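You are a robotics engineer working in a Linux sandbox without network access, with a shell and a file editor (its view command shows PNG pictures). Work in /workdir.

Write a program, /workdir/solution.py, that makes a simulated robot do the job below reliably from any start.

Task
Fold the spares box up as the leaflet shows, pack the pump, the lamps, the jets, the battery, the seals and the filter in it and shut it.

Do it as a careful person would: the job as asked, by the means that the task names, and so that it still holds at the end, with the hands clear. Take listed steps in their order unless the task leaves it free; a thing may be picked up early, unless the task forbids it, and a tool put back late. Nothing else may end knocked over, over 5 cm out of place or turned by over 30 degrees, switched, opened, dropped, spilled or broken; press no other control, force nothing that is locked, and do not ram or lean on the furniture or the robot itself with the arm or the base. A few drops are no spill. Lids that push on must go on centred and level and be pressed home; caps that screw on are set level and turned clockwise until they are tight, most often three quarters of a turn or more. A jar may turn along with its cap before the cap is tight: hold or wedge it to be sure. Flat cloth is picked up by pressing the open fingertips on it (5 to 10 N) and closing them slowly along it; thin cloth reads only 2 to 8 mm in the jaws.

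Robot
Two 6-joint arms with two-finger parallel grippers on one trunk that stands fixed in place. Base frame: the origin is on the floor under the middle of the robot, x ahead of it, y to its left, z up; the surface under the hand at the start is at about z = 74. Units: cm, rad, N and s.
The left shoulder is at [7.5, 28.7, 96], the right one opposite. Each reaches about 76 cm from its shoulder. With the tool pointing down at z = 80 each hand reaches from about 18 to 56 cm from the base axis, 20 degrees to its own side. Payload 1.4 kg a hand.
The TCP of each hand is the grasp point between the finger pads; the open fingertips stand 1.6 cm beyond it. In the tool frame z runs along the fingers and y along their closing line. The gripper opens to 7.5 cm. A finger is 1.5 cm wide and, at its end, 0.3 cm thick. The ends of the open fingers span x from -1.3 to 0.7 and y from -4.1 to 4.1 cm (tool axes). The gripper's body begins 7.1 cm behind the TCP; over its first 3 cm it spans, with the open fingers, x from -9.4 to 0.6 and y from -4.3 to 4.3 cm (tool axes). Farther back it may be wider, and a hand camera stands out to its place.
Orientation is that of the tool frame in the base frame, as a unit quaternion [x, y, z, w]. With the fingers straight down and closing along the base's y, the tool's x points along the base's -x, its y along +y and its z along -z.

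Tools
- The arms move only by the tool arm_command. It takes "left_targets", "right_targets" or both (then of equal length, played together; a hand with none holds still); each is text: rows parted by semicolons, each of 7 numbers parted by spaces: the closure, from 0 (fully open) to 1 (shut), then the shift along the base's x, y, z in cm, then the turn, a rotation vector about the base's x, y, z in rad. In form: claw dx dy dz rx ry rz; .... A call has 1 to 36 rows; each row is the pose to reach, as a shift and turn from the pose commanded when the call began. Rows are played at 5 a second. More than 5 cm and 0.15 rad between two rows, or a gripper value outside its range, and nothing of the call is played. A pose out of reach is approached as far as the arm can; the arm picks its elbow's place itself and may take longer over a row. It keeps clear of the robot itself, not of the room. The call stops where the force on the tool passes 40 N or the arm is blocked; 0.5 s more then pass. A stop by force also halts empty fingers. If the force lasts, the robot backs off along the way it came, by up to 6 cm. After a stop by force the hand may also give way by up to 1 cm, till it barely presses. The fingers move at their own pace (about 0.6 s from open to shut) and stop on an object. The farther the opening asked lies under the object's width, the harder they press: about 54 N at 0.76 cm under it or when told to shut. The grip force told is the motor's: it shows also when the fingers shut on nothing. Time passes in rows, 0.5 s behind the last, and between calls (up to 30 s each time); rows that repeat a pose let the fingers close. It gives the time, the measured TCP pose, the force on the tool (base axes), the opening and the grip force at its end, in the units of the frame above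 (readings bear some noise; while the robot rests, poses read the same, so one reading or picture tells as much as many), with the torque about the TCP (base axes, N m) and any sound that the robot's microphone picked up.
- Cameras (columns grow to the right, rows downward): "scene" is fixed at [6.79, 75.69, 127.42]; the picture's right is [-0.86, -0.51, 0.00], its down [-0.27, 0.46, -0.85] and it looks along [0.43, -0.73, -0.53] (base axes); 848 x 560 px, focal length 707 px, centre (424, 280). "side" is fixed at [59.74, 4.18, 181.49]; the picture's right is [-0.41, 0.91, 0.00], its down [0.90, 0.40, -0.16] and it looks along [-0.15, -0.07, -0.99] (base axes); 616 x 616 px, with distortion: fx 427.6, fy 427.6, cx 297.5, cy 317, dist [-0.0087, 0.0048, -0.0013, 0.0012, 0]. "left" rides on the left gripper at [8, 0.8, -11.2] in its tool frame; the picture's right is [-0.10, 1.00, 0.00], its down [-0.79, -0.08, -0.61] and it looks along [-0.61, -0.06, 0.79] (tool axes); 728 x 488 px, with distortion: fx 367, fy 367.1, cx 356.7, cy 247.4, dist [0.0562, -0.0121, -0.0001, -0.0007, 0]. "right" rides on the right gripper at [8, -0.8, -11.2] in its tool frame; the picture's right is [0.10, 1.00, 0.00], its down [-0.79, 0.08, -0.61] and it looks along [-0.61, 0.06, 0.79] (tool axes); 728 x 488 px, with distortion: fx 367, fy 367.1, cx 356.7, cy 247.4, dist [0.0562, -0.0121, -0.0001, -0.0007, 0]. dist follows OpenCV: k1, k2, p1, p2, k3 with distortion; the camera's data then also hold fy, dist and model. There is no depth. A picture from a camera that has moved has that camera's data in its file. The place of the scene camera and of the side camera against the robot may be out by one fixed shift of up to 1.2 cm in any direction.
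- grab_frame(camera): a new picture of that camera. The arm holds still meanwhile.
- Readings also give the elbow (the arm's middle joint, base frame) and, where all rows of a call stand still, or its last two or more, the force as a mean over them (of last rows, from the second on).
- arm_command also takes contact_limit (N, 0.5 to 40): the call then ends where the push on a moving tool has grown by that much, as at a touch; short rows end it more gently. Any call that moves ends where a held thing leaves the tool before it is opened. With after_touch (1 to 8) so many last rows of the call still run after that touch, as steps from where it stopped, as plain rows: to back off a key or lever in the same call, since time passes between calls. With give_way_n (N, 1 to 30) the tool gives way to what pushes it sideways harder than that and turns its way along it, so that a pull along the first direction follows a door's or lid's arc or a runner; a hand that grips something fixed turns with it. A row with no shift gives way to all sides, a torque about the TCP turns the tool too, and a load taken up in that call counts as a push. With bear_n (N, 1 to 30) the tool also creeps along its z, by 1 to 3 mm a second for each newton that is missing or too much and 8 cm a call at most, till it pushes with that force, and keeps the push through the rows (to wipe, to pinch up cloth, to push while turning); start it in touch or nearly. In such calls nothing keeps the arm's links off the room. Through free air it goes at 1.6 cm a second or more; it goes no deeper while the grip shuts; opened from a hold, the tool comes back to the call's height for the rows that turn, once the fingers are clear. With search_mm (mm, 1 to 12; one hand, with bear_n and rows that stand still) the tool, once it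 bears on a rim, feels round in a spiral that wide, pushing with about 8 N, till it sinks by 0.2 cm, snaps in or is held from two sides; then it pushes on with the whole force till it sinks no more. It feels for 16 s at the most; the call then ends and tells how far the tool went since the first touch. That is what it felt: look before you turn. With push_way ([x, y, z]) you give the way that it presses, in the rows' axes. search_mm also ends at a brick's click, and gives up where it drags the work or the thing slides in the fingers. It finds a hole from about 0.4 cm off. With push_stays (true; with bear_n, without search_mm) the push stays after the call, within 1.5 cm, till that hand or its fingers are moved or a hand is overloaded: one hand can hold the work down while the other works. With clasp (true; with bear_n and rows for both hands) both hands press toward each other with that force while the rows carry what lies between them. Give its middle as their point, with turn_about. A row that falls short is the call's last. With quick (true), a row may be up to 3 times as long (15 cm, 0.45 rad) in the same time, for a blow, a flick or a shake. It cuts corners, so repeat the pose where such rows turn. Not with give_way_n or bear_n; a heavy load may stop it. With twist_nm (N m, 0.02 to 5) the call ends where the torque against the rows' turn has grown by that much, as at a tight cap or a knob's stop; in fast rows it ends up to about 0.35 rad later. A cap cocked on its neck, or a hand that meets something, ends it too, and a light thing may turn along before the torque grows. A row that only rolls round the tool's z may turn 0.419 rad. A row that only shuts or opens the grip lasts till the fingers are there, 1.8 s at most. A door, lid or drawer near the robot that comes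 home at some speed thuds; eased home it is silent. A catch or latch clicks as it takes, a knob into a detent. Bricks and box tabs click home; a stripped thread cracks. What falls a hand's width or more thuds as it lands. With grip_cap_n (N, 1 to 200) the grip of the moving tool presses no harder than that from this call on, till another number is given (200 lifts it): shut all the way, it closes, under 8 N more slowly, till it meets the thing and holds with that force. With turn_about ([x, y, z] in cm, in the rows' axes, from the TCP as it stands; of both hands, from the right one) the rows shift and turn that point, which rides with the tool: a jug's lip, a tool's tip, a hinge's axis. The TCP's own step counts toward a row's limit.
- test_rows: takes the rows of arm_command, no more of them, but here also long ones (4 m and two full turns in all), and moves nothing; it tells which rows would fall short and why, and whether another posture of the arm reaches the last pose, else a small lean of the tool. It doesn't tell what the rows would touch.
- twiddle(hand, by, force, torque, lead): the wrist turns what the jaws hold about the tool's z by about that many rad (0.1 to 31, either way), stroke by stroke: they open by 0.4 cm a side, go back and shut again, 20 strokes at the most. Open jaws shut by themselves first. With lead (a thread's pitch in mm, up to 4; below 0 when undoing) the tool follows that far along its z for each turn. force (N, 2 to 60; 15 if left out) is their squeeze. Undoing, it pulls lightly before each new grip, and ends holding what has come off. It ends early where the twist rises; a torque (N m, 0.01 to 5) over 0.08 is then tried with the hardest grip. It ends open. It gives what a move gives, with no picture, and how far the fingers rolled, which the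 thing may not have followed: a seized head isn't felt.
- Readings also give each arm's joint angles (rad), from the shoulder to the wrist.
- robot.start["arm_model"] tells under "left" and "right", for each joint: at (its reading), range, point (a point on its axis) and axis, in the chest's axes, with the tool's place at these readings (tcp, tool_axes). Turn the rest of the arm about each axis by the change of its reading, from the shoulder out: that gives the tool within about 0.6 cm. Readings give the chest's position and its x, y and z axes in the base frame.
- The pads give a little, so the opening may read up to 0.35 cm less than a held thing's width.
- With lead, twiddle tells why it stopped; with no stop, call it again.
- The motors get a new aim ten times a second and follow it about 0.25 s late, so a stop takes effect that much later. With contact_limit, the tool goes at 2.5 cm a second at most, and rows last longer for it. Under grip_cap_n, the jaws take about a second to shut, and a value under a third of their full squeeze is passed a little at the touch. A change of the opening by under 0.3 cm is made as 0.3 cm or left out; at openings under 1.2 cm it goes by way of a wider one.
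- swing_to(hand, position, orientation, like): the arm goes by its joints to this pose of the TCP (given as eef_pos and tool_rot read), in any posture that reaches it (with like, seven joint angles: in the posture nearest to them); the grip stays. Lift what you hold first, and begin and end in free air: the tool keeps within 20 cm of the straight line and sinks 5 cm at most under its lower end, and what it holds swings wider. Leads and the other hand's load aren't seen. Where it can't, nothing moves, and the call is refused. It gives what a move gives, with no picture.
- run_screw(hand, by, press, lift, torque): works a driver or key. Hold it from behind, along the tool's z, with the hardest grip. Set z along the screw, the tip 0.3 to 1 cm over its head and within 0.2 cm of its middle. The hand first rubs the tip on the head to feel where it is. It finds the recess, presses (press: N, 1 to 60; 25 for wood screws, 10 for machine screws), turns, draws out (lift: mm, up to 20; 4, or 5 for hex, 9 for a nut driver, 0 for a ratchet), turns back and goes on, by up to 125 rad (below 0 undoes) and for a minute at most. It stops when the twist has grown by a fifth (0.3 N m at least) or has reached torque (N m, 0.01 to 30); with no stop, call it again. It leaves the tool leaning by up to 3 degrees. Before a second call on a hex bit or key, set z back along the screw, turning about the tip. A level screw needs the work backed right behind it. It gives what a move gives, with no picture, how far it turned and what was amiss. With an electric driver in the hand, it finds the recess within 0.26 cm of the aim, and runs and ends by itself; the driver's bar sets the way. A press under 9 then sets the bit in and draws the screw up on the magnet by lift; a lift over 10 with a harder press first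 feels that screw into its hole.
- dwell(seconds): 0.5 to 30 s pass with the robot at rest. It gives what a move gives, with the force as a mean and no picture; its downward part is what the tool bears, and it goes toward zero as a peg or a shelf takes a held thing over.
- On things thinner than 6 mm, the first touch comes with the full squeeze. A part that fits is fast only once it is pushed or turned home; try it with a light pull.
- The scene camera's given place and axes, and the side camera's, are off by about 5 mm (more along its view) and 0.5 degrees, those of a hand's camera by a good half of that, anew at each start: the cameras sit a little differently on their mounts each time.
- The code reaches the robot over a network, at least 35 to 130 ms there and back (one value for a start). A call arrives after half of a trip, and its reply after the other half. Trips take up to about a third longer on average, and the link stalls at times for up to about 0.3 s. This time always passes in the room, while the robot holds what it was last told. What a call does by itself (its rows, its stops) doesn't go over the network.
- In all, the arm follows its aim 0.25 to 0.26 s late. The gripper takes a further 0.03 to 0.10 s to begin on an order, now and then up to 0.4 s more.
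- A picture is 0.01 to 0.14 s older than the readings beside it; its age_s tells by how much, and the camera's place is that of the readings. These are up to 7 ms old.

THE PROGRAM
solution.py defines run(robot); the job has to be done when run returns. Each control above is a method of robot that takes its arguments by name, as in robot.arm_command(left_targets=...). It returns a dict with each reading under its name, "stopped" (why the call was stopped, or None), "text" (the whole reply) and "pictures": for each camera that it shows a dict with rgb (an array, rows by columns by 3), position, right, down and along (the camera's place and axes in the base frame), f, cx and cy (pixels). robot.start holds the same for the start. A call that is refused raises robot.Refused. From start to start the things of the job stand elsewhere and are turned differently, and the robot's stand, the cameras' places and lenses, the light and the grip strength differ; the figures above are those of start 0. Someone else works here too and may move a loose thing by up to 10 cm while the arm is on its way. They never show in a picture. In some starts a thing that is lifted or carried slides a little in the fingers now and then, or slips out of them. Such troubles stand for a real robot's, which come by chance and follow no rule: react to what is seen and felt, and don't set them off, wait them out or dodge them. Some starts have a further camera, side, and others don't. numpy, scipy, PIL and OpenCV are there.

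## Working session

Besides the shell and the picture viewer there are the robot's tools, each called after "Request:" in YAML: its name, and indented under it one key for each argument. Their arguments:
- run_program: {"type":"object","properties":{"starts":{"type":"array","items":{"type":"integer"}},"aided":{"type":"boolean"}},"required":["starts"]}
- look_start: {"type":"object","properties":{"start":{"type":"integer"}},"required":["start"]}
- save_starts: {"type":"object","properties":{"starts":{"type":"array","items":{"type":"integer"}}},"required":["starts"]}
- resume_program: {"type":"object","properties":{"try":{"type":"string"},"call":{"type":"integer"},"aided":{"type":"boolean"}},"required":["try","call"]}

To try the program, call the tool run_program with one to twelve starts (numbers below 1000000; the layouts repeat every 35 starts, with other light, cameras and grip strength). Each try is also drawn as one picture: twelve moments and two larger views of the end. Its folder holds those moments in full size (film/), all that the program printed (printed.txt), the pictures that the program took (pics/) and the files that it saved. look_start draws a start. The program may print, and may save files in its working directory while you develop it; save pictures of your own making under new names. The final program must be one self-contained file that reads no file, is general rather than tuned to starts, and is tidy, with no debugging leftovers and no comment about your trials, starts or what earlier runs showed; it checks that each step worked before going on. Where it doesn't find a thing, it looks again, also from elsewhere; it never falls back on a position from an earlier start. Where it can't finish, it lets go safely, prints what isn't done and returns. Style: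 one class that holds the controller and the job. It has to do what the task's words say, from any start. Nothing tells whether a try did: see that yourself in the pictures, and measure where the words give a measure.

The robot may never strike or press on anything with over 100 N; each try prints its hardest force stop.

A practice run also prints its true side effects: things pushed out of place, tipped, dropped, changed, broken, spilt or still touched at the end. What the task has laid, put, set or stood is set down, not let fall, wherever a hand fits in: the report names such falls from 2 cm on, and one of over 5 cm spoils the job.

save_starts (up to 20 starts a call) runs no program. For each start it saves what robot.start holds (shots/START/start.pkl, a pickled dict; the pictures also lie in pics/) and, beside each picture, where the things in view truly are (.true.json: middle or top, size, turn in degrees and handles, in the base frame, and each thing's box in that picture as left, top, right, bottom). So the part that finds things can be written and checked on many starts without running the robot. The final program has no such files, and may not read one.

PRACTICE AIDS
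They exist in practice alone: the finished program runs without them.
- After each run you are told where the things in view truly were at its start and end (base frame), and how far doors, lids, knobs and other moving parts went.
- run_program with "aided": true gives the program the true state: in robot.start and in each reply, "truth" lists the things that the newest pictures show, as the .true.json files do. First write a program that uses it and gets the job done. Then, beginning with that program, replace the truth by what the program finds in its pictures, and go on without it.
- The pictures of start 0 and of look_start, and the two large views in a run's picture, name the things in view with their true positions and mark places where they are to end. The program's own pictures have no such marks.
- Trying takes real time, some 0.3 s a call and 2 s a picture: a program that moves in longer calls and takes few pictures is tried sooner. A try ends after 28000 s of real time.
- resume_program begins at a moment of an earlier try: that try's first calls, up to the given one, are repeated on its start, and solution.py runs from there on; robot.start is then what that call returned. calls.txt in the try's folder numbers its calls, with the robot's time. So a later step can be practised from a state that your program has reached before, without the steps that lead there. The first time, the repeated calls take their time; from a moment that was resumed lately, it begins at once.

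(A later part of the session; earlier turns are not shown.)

```bash
cd /workdir; ls; wc -l src/*
```

```text
dbg.txt
exp
old
pics
runs
shots
solution.py
src
start0
tmp
tools
   299 src/a_head.py
   308 src/b_arm.py
   391 src/c_see.py
   144 src/d_things.py
   607 src/e_fold.py
   180 src/f_pack.py
    54 src/g_job.py
   158 src/z_dev.py
  2141 total
```

```bash
cd /workdir; python3 tools/sum.py 110; ls runs | tail -20
```

```text
# 110_start12 | 0@0: T 23.3 -69.6 53.2 m-1 box  50.17 -11.29 33.92 | 1@48: pu>T ba>T se>T | 2@85: p SL p p p p p p p p p p p 
    ! withdraw: a side doesn't stay up
 p p p p p p p p p p p [STOP] b | 3@366: | 4@383: p p p p b | 5@448: | 6@467: t cy R (k, k) | 7@523: | 8@539: | 9@549: p p [STOP] p b cy | 10@608: p cy p p b | 11@671: p p L | 12@720: U | 13@734: pu | 14@749: la | 15@767: je | 16@782: ba | 17@798: se | 18@812: fi>T fi | 19@840: | 20@844: D U | 21@887:
# 110_start17 | 0@0: T 27.7 -71.6 64.8 m1 box 42.16 -5.51 -18.33 | 1@48: pu>T | 2@61: p SL p p b | 3@122: | 4@143: p p p p b | 5@206: | 6@225: t R (k, k) | 7@274: cy | 8@302: | 9@312: p p p b | 10@360: p p p b cy b | 11@428: p cy p L | 12@486: U | 13@500: pu | 14@515: la | 15@531: je | 16@549: ba | 17@567: se | 18@584: fi | 19@600: | 20@603: D U | 21@645:
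# 110_start18 | 0@0: T 26.5 -53.2 69.2 m1 box 46.42 2.1  10.22 | 1@48: ba>T | 2@62: p SL
# 110_start19 | 0@0: T 20.9 -63.6 59.2 m1 box  40.71 -10.46 -16.5 | 1@48: la>T se>T fi>T | 2@87: p SL p p p p p p p p p p b | 3@245: | 4@263: p [STOP] p [STOP] p p b cy | 5@332: | 6@350: t R (k, k) | 7@394: | 8@410: | 9@420: p p p b b | 10@470: p p [STOP] p b cy b b | 11@548: p cy cy p L | 12@615: U | 13@629: pu>T pu | 14@661: la | 15@678: je | 16@693: ba | 17@712: se | 18@732: fi | 19@752: | 20@755: D U | 21@797:
# 110_start23 | 0@0: T 23.3 -53.2 71.2 m1 box 47.64 -0.55 -2.77 | 1@48: pu>T ba>T
# 110_start24 | 0@0: T 17.7 -53.6 70.  m1 box 35.67 10.18 2.27 | 1@48: la>T ba>T | 2@73: p SL p p b | 3@138: | 4@155: p [STOP] p p p b cy b | 5@232: | 6@249: t R (k, k) | 7@299: | 8@315: | 9@325: p p p p b | 10@380: p [STOP] p p p b cy | 11@451: p cy p L | 12@511: U | 13@525: pu>T pu>T pu | 14@566: la | 15@582: je | 16@599: ba | 17@614: se | 18@631: fi | 19@645: | 20@648: D U | 21@690:
# 110_start25 | 0@0: T 22.9 -53.2 69.6 m1 box 41.65 -0.9  -1.21 | 1@48: | 2@48: p SL p p [STOP] b | 3@105: | 4@122: p p p b b | 5@184: | 6@203: t R (k, k) | 7@249: | 8@265: | 9@275: p [blk] p p b | 10@321: p p p b cy | 11@383: p cy p L | 12@448: U | 13@462: pu | 14@479: la | 15@495: je | 16@516: ba | 17@532: se>T se | 18@565: fi fi | 19@591: | 20@594: D U | 21@638:
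# 110_start27 | 0@0: T 22.5 -68.4 54.4 m1 box  40.12 -14.78 -12.86 | 1@48: pu>T la>T je>T | 2@87: p SL p p p p p b cy | 3@189: | 4@206: p p p [STOP] b b | 5@266: | 6@283: t R (k, k) | 7@332: cy | 8@360: | 9@370: p p p b | 10@417: p [STOP] p p b cy b | 11@487: p cy p L | 12@544: U | 13@558: pu | 14@576: la | 15@590: je | 16@607: ba | 17@623: se | 18@641: fi | 19@655: | 20@658: D U | 21@699:
# 110_start28 | 0@0: T 27.7 -68. 54.4 m1 box  48.64 -13.9  -8.36 | 1@48: la>T je>T fi>T | 2@88: p SL p p p b | 3@161: | 4@181: p p p p b | 5@240: | 6@257: t R (k, k) | 7@305: cy | 8@330: | 9@340: p p p b | 10@392: p p p b cy | 11@450: p cy p L | 12@511: U | 13@525: pu | 14@542: la | 15@560: je | 16@577: ba | 17@593: se | 18@608: fi | 19@624: | 20@627: D U | 21@671:
# 110_start29 | 0@0: T 17.7 -53.6 69.2 m1 box 37.82 4.23 -30.22 | 1@48: la>T je>T ba>T se>T | 2@97: p SL SL p p p b | 3@185: | 4@202: p p p b cy | 5@262: | 6@281: t R cy (k, k) | 7@334: cy | 8@364: | 9@374: p p p b | 10@419: p p p b cy | 11@479: p cy p L | 12@537: U | 13@551: pu | 14@568: la | 15@584: je | 16@602: ba | 17@618: se | 18@638: fi | 19@655: | 20@658: D U | 21@697:
# 110_start30 | 0@0: T 22.1 -64. 60.  m1 box  40.73 -13.15 2.72 | 1@48: la>T je>T fi>T s? | 2@93: p SL p p p b | 3@166: cy | 4@189: p p p [STOP] b | 5@240: | 6@258: t R (k, k) | 7@301: cy | 8@340: | 9@350: p p p b | 10@401: p p p p b cy b | 11@481: p cy p L L | 12@553: U | 13@567: pu | 14@584: la | 15@602: je>T je>T je | 16@646: ba | 17@663: se | 18@680: fi>T fi | 19@711: | 20@714: D U D U D U cy D U 
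    ! withdraw: the lid doesn't stay shut
 D U cy D U D U cy D U 
   <run_path>.Unfinished: the lid doesn't stay shut
# 110_start33 | 0@0: T 22.1 -71.6 71.2 m-1 box  44.22 -10.11 10.9 | 1@48: je>T ba>T se>T fi>T ba>T | 2@105: p SL p p b | 3@168: | 4@185: p p p p p p b | 5@268: | 6@285: t R (k, k) | 7@334: 
    ! withdraw: a back ear doesn't stay in
 | 8@393: | 9@404: p [STOP] p [STOP] p b cy | 10@465: p cy p p p p b | 11@545: p p L | 12@593: U | 13@607: pu | 14@627: la | 15@641: je | 16@655: ba | 17@670: se | 18@684: fi | 19@698: | 20@702: D U | 21@744:
102_start9
103_start14
104_start14
105_start14
106_start14
107_start14
108_start14
109_start14
110_start12
110_start17
110_start18
110_start19
110_start23
110_start24
110_start25
110_start27
110_start28
110_start29
110_start30
110_start33
```

```bash
cd /workdir; cp -r src old/ctx15a; cat src/g_job.py; sed -n 1,330p src/e_fold.py
```

```text
    # ---------------------------------------------------------------- the job

    def steps(self):
        """The job in the leaflet's order; the sides are named as the leaflet names them."""
        yield "finding the blank and the cartons", self.survey
        yield "making room on the table", self.clear_table
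        sides = ((self.mirror, "right"), (-self.mirror, "left"))
        for side, word in sides:
            yield f"the {word} side", partial(self.raise_flap, ("side", side))
            yield f"the {word} front ear", partial(self.fold_ear, ("front ear", side))
        yield "the front wall with its top and the inner wall", self.fold_front
        for side, word in sides:
            yield f"the {word} back ear", partial(self.fold_ear, ("back ear", side))
        for side, word in sides:
            yield f"the {word} wing", partial(self.raise_flap, ("wing", side))
        yield "the lid's flap", self.fold_flap
        yield "the back wall", self.raise_back
        for name in CARTONS:
            yield f"packing the {name}", partial(self.pack, name)
        yield "seeing that all is packed", self.check_packing
        yield "shutting the lid", self.shut_lid

    def withdraw(self):
        """Let go of the work and take both hands clear of it."""
        for hand in HANDS:
            try:
                self.park(hand)
            except (Unfinished, self.robot.Refused) as trouble:
                print(f"The {hand} hand stays where it is: {trouble}")

    def attempt(self, step):
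        """Do a step; if it fails, stand back, look at the box afresh and do it once more."""
        try:
            step()
        except (Unfinished, self.robot.Refused) as trouble:
            print(f"Once more, since {trouble}.")
            self.withdraw()
            if self.table is not None:
                self.travel("right", self.overlook("right", 18), 0)
                self.look("right")
            step()

    def run(self):
        steps = self.steps()
        for title, step in steps:
            try:
                self.attempt(step)
            except (Unfinished, self.robot.Refused) as trouble:
                print(f"Stopped: {trouble}. Not done: {'; '.join([title] + [title for title, _ in steps])}.")
                break
        else:
            print("The box is folded, packed and shut.")
        self.withdraw()

    # ---------------------------------------------------------------- placing and holding the box

    def hinge(self, name, along, **folds):
        """A crease's frame: x leads out over the flat panel, y along the crease, z off the parent."""
        parent, point, axis, _ = PANELS[name]
        axis, up = np.array([*axis, 0.0]), np.array([0, 0, 1.0])
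        origin = np.array([*point, CARD / 2]) + along * abs(axis)
        return panel_frames(self.box, {**self.folds, **folds})[parent] @ pose(origin, np.c_[np.cross(up, axis), -axis, up])

    def edge(self, name, hinge, along):
        """Where a flap's free edge is in a crease's frame."""
        _, point, axis, outline = PANELS[name]
        outward = np.array([-axis[1], axis[0]])
        length = ((np.array(outline) - point) @ outward).max()
        place = (*(point + length * outward + along * np.abs(axis)), CARD / 2)
        return apply(inverse(hinge) @ panel_frames(self.box, self.folds)[name], place)

    def station(self, work):
        """Where the box is to stand for a piece of work: within reach, and with the place of work on the table."""
        inset, nearest, farthest, turn = STATIONS[work]
        return pose((np.clip(self.table[0] + inset, nearest, farthest), 0, TABLE), rot("z", turn))

    def bring(self, work):
        for _ in range(6):
            goal = self.station(work)
            if (abs(gap(self.box, goal)[[0, 1, 5]]) < (1.8, 3.0, 0.11)).all():
                return
            if self.folds["front"] > 80 and "front" not in self.working:
                self.carry(["front"], 0, goal)
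            elif max(self.folds["side", 1], self.folds["side", -1]) > 65:
                self.carry([("side", side) for side in (-1, 1) if self.folds["side", side] > 65], -2, goal)
            else:
                self.slide(goal)
        raise Unfinished("the box doesn't get to where it can be worked on")

    def end_grips(self, hand, boxes):
        """Poses, for each pose of the blank, in which shut fingertips stand on the table at one of its ends."""
        def grip(box, place, lean):
            return box @ pose((*place, 0), rot("y", -lean) @ DOWN, TIP + (np.clip(lean / 10, -0.7, 0.6), 0, 0.1))

        def fits(box, place, lean):
            return all(self.reaches(hand, shifted(grip(box, place, lean), box[:3, 1] * np.sign(place[1]) * out)) for out in (0, 2))

        places = [(x, 33.5) for x in (0, -3.5, 3.5, -7, 7)] + [(11.8, 27.95), (-11.8, 27.95)]
        for place in places if hand == "left" else [(x, -19.45) for x in (0, -1.5, 1.5, -3, 3, -8.4, 8.4)]:
            leans = [next((lean for lean in (10, 20, 0, 30, -12, 39, -22, 46, -32) if fits(box, place, lean)), None)
                     for box in (boxes[0], boxes[-1])]
            if None not in leans and min(apply(box, (*place, 0))[0] for box in boxes) > self.table[0] + 2:
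                return [grip(box, place, lean) for box, lean in zip(boxes, np.linspace(*leans, len(boxes)))]
        raise Unfinished(f"the {hand} hand can't reach the end of the blank")

    def slide(self, goal):
        """Clasp the flat blank by its two ends and slide it to goal."""
        for _ in range(4):
            first = self.box
            for hand, way in (("left", 1), ("right", -1)):
                self.travel(hand, self.above(hand, shifted(self.end_grips(hand, [self.box])[0], way * 1.5 * self.box[:3, 1]), 5), 0.97)
            self.look("right")
            if np.linalg.norm(gap(self.box, first) * (1, 1, 1, 0, 0, 30)) < 2:
                break
        count = 8 + int(np.linalg.norm(gap(goal, self.box) * (1, 1, 1, 0, 0, 30)))
        boxes = [blend(self.box, goal, share) for share in np.linspace(0, 1, count)]
        ends, down, along, away = {hand: self.end_grips(hand, boxes) for hand in HANDS}, {}, {}, {}
        for hand, way in (("left", 1), ("right", -1)):
            grips = ends[hand]
            outside = shifted(grips[0], way * 1.5 * self.box[:3, 1])
            drag = apply(grips[-1], TIP) - apply(grips[0], TIP)
            drag *= min(2.0, 4.5 / (np.linalg.norm(drag) + 1e-6))
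            down[hand] = [self.above(hand, outside, 1.5), shifted(outside, (0, 0, -0.2))]
            along[hand] = [(shifted(grip, (0, 0, -0.2)), (0, 0, -5) + 6 * unit(apply(other, TIP) - apply(grip, TIP)) + drag * (k > 0))
                           for k, (grip, other) in enumerate(zip(grips, ends[OTHER[hand]]))]
        self.move_both(down, step=1.5)
        self.move_both({hand: path[:1] for hand, path in along.items()}, step=1.0)
        self.move_both({hand: path[1:] for hand, path in along.items()})
        for _ in range(3):
            short = {hand: goal[:3, :3].T @ (apply(along[hand][-1][0], TIP) - apply(self.real(hand), TIP)) for hand in HANDS}
            short = {hand: goal[:3, :3] @ (short[hand][0], (short["left"][1] + short["right"][1]) / 2, 0) for hand in HANDS}
            if max(map(np.linalg.norm, short.values())) > 0.7:
                self.move_both({hand: [(along[hand][-1][0], self.push[hand][:3] + np.clip(1.5 * short[hand], -3, 3))] for hand in HANDS}, step=1)
        for hand, way in (("left", 1), ("right", -1)):
            clear = shifted(self.real(hand), way * 0.8 * goal[:3, 1] + (0, 0, 0.5))
            away[hand] = [clear, self.above(hand, clear, 8)]
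        self.move_both(away, step=2)
        self.box = goal
        self.park("left")
        self.travel("right", self.overlook("right", 12), 0)
        self.look("right")

    def gripping(self, hinge, grip, angle, reach):
        """The pose of a hand that pinches a flap from its free edge, the fingertips so far from the crease."""
        return hinge @ pose((0, 0, 0), rot("y", 90 - angle)) @ pose((0, 0, reach), grip, TIP)

    def wall_grip(self, names, along, moves):
        """A pose from which the right hand can pinch one of these standing walls and follow the box's moves."""
        for lean in LEANS:
            for name in names:
                for flip in (1, -1):
                    hinge = self.hinge(name, along) @ pose((-0.35 * (name == "front"), 0, 0))
                    grip = self.gripping(hinge, across(flip, lean), 90, 2.3)
                    if all(self.reaches("right", move @ grip) for move in moves):
                        return grip
        raise Unfinished("the right hand can't reach a wall")

    def pinch(self, hand, grip):
        """Come down astride a wall and shut the fingers on it; tells whether they hold it."""
        self.travel(hand, self.above(hand, grip, 4.5), 0.25, grip)
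        self.move(hand, 1, grip_cap_n=200)
        return 0.08 < self.width(hand) < 1.4

    def release(self, hand, grip):
        self.move(hand, grip, 0.35, grip, grip, grip, self.above(hand, grip, 7))

    def carry(self, names, along, goal):
        """Slide the box to goal by one of its walls."""
        def plan():
            return self.wall_grip(names, along, [blend(self.box, goal, share) @ inverse(self.box) for share in (0, 0.5, 1)]),

        grip, = self.prepare("right", None, plan)
        if self.pinch("right", grip):
            grip, self.box = goal @ inverse(self.box) @ grip, goal
            self.move("right", grip, step=2)
            self.settle("right", grip, 0.5, (1, 1, 0))
        self.release("right", self.aim("right"))
        self.look("right")

    def prepare(self, hand, work, plan, hold=None):
        """Have the box at its station, held if need be, and a hand over the first pose of a plan made on a fresh look."""
        for attempt in range(6):
            if work:
                self.bring(work)
            if hold:
                hold()
            else:
                self.park(OTHER[hand])
            result = plan()
            over = self.above(hand, result[0], 7)
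            if self.watcher == hand and np.linalg.norm(gap(self.aim(hand), over) * np.repeat((1, 10 * (attempt < 2)), 3)) < 6.5:
                return result
            self.travel(hand, over, min(self.closure[hand], 0.3))
            self.look(hand)
        raise Unfinished("the box doesn't stay in its place")

    def pin(self, hand, spot, force):
        """Pin the box to the table with shut fingers; spot is their pose and force their push, in the box frame."""
        for _ in range(4):
            miss = abs(apply(inverse(self.box) @ self.real(hand), TIP) - apply(spot, TIP))
            if (miss < (2, 1.2, 0.8)).all() and self.push[hand].any():
                return
            if (miss > (2, 0.5, 0.6)).any():
                self.park(OTHER[hand])
                self.travel(hand, self.above(hand, self.box @ spot, 4), 0.97)
                self.look(hand)
                self.travel(hand, self.above(hand, self.box @ spot, 1.2), 0.97)
                self.settle(hand, self.above(hand, self.box @ spot, 1.2))
            self.move(hand, self.box @ shifted(spot, (0, 0, -0.3)), (self.box @ spot, self.box[:3, :3] @ force), step=1.2)
        raise Unfinished("the box can't be held")

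    def hold_flat(self, x, y, force):
        """Hold the blank down with the left hand at a place that lies on the table."""
        place = (max(x, self.table[0] + 4 - self.box[0, 3]), y, CARD)
        turn = self.bearing("left", apply(self.box, place)) - heading(self.box)
        self.pin("left", pose(place, rot("z", turn) @ rot("y", -25) @ DOWN, TIP + (0.6, 0, 0.1)), (0, 0, -force))

    def hold_wall(self, force=14):
        """Hold the box down by its front wall with the right hand, which leans out of the way."""
        self.pin("right", pose((0, -7.7, 5.62), rot("x", 45) @ DOWN, TIP + (0, -0.3, 0.1)), (0, 2, -force))

    def grip_wall(self):
        """Pinch the front wall with the right hand and press it down, so that the box can neither slide nor tip."""
        for _ in range(3):
            if self.closure["right"] == 1 and self.width("right") > 0.5 and self.push["right"].any():
                return
            grip, = self.prepare("right", None, lambda: (self.wall_grip(["front"], 0, [np.eye(4)]),))
            if self.pinch("right", grip):
                self.move("right", (self.real("right"), (0, 0, -12)), step=1.5)
        raise Unfinished("the box can't be held")

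    # ---------------------------------------------------------------- the sides, the wings and the ears

    def straddle(self, hinge, grip, roll, width, press=0.0, lift=0.0):
        """The pose and push of a hand whose inner fingertip stands on a flap's parent, right by the crease."""
        inward = np.array([0, -np.sign(grip[0, 1]) * width / 2, 0])
        target = hinge @ pose((-0.3, 0, CARD / 2), rot("y", -roll) @ grip, TIP + inward)
        arm, down = target[:3, :3] @ inward, -hinge[:3, 2]
        return target, np.r_[(press - lift) * down, np.cross(arm, (press + lift) * down)]

    def farthest(self, hand, stance, first, last, lean_cost):
        """The grip across a crease with which a hand's stance gets farthest from first toward last, and how far."""
        def fits(grip, angle, rise=0):
            return self.reaches(hand, shifted(stance(grip, angle), (0, 0, rise)))

        best = (-np.inf, None, None)
        for lean in LEANS:
            for grip in (across(1, lean), across(-1, lean)):
                if last - lean_cost * lean > best[0] and fits(grip, first) and fits(grip, first, 3):
                    angles = np.arange(last, max(first, best[0] + lean_cost * lean), -2)
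                    angle = next((angle for angle in angles if fits(grip, angle) and fits(grip, (first + angle) / 2)), None)
                    best = best if angle is None else (angle - lean_cost * lean, grip, angle)
        if best[1] is None:
            raise Unfinished(f"the {hand} hand can't reach the crease")
        return stance(best[1], first), *best[1:]

    def land(self, hand, stance, width, height):
        """Set the fingertips down on the work from a little above it."""
        self.travel(hand, shifted(stance[0], (0, 0, height)), 1 - width / OPENING)
        self.settle(hand, shifted(stance[0], (0, 0, height)), axes=(1, 1, 0))
        aimed = shifted(stance[0], (apply(self.aim(hand), TIP) - apply(stance[0], TIP)) * (1, 1, 0))
        self.move(hand, shifted(aimed, (0, 0, -0.5)), (aimed, stance[1] / 2), step=1.2)
        felt = np.clip((apply(aimed, TIP) - apply(self.real(hand), TIP))[2], -0.8, 0.3)
        self.drift[hand] = shifted(self.drift[hand], (0, 0, felt))
        self.move(hand, (aimed, stance[1]), step=1.2)

    def pry(self, hand, name, along, work):
        """Raise a low flap: squeeze it between its crease and its free edge, and roll the hand."""
        def plan():
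            hinge = self.hinge(name, along)
            edge = self.edge(name, hinge, along)
            return *self.farthest(hand, lambda grip, roll: self.straddle(hinge, grip, roll, edge[0])[0], -3.3, 46, 0.6), hinge, edge

        _, grip, roll, hinge, edge = self.prepare(hand, work, plan)
        at, wide = partial(self.straddle, hinge, grip), edge[0] + 1.2
        self.land(hand, at(-3.3, wide, 18, -6), wide, 2 + edge[2])
        self.move(hand, 1, at(-3.3, edge[0], 18, -6), step=1, grip_cap_n=14 if self.folds[name] < 25 else 30)
        self.rest(0.6)
        span = self.width(hand)
        path = [at(0, span, 22), at(5, span, 25, 3), at(roll, span, 23, 3)]
        if span < edge[0] - 1.2:
            # The squeeze has folded the flap up between the fingers, or they have slipped off it.
            self.move(hand, at(0, 0.3, 12), step=1, grip_cap_n=30)
            self.rest(0.6)
            span, roll = self.width(hand), min(roll, 16 if name == "flap" else 34)
            path = [at(roll, span, 8)]
        if span > 0.08 and not self.move(hand, *path, step=1):
            self.rest(2.5)
        self.move(hand, 1 - wide / OPENING, at(roll / 2, wide, 6), at(0, wide)[0], self.above(hand, at(0, wide)[0], 7))
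        self.folds[name] += 18
        self.look(hand)

    def bend(self, hand, name, along):
        """Pinch a standing side or wing and swing it far over, so that it springs back upright."""
        def plan():
            hinge = self.hinge(name, along)
            return *self.farthest(hand, lambda grip, angle: self.gripping(hinge, grip, angle, reach), 90, last, 0.05), hinge

        # A side meets more resistance than a wing: its ears jam on the flat walls.
        reach, last, torque = (2.6, 150, 14) if name[0] == "side" else (2.2, 154, 4)
        upright, grip, top, hinge = self.prepare(hand, "near wing's swing" if name == ("wing", -1) else "far " + name[0], plan)
        arc = [self.gripping(hinge, grip, angle, reach) for angle in np.linspace(90, top, 5)]
        if self.pinch(hand, shifted(upright, hinge[:3, 0] * (reach + 0.9) * np.cos(np.radians(self.folds[name])))):
            self.move(hand, *[(target, np.r_[0, 0, -1, -torque * k * hinge[:3, 1]]) for k, target in enumerate(arc)])
            self.rest(SETTING + 2)
            self.move(hand, *arc[-2::-1])
            self.folds[name] = 86
            self.folds.update({ear: -9 for ear in CREASES if PANELS[ear][0] == name})
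        self.release(hand, upright)
        self.look(hand)

    def raise_flap(self, name):
        """Work a side or a wing until it stands upright by itself."""
        hand, along = ("right", -4) if name[0] == "side" else ("left", 22.5)
        work, wanted = ("far " if name[1] > 0 else "near ") + name[0], 85 if name[0] == "side" else 87
        self.working = (name,)
        for _ in range(12):
            if self.folds[name] < 52:
                self.pry(hand, name, along, work)
                continue
            self.bend(hand, name, along)
            if self.folds[name] >= wanted:
                return
            wanted -= 1.5
        raise Unfinished(f"a {name[0]} doesn't stay up")

    def ear_grip(self, name, flip, angle):
        """The pose of a hand that pinches an ear from above."""
        end, side = (-1 if name[0] == "front ear" else 1), name[1]
        swing = pose((side * 10.15, end * 7.83, 0), rot("z", end * side * angle))
        return self.box @ swing @ pose((0, end * (4.5 if flip * end < 0 else 3.8), 3.2), rot("z", 90 * flip) @ DOWN, TIP)

    def ear_swing(self, hand, name):
        """The pose astride an ear, and the grip and the angles with which the wrist swings it farthest."""
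        middle = apply(panel_frames(self.box, self.folds)[name], (name[1] * 14.2, PANELS[name][3][2][1], CARD / 2))
        swings = []
        for flip in (1, -1):
            for first in self.folds[name] + np.array([0, 12, 24, 36]):
                angles = np.linspace(first, 153, 13)
                grips = [self.ear_grip(name, flip, angle) for angle in angles]
                astride = shifted(grips[0], (middle - apply(grips[0], TIP)) * (1, 1, 0))
                count = next((k for k, grip in enumerate(grips) if not self.reaches(hand, grip)), 13)
                if count > 1 and self.reaches(hand, astride):
                    swings.append((angles[count - 1] - 0.1 * first, astride, flip, angles[:count]))
        if not swings:
            raise Unfinished(f"the {hand} hand can't reach a {name[0]}")
        return max(swings, key=lambda swing: swing[0])[1:]

    def fold_ear(self, name):
        """Pinch an ear, swing it far into the box and let it spring back square."""
        hand, work, hold = "left", "back ear", self.hold_wall
        if name[0] == "front ear":
            hand, work, hold = "right", "far side", lambda: self.hold_flat(0, 18, 12)
        self.working = (name,)
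        for _ in range(4):
            astride, flip, angles = self.prepare(hand, work, lambda: self.ear_swing(hand, name), hold)
            arc = [self.ear_grip(name, flip, angle) for angle in angles]
            self.travel(hand, self.above(hand, astride, 4), 0.3, astride)
            self.move(hand, 1, arc[0], 1, grip_cap_n=200)
            if 0.08 < self.width(hand) < 0.7:
                self.move(hand, *arc[1:])
                self.rest(SETTING)
                self.folds[name] = SET * (angles[-1] - 12)
                arc = [self.ear_grip(name, flip, angle) for angle in np.linspace(max(angles[0], self.folds[name]), angles[-1], 5)]
                self.move(hand, *arc[-2::-1], 0.5, arc[0], arc[0], self.above(hand, arc[0], 7))
            else:
                self.release(hand, arc[0])
            self.look(hand)
            if self.folds[name] > 76:
                return
        raise Unfinished(f"a {name[0]} doesn't stay in")

    # ---------------------------------------------------------------- the front wall

    def tilt(self, top):
        """Pitch the box by a side, so that the table bends the flat front wall up."""
        def plan():
            crease = self.hinge("front", 0)
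            swings = [crease @ pose((0, 0, 0), rot("y", angle)) @ inverse(crease) for angle in np.linspace(0, top, 5)]
            return self.wall_grip([("side", -1), ("side", 1)], -4, swings), swings

        grip, swings = self.prepare("right", "front", plan)
        if self.pinch("right", grip):
```

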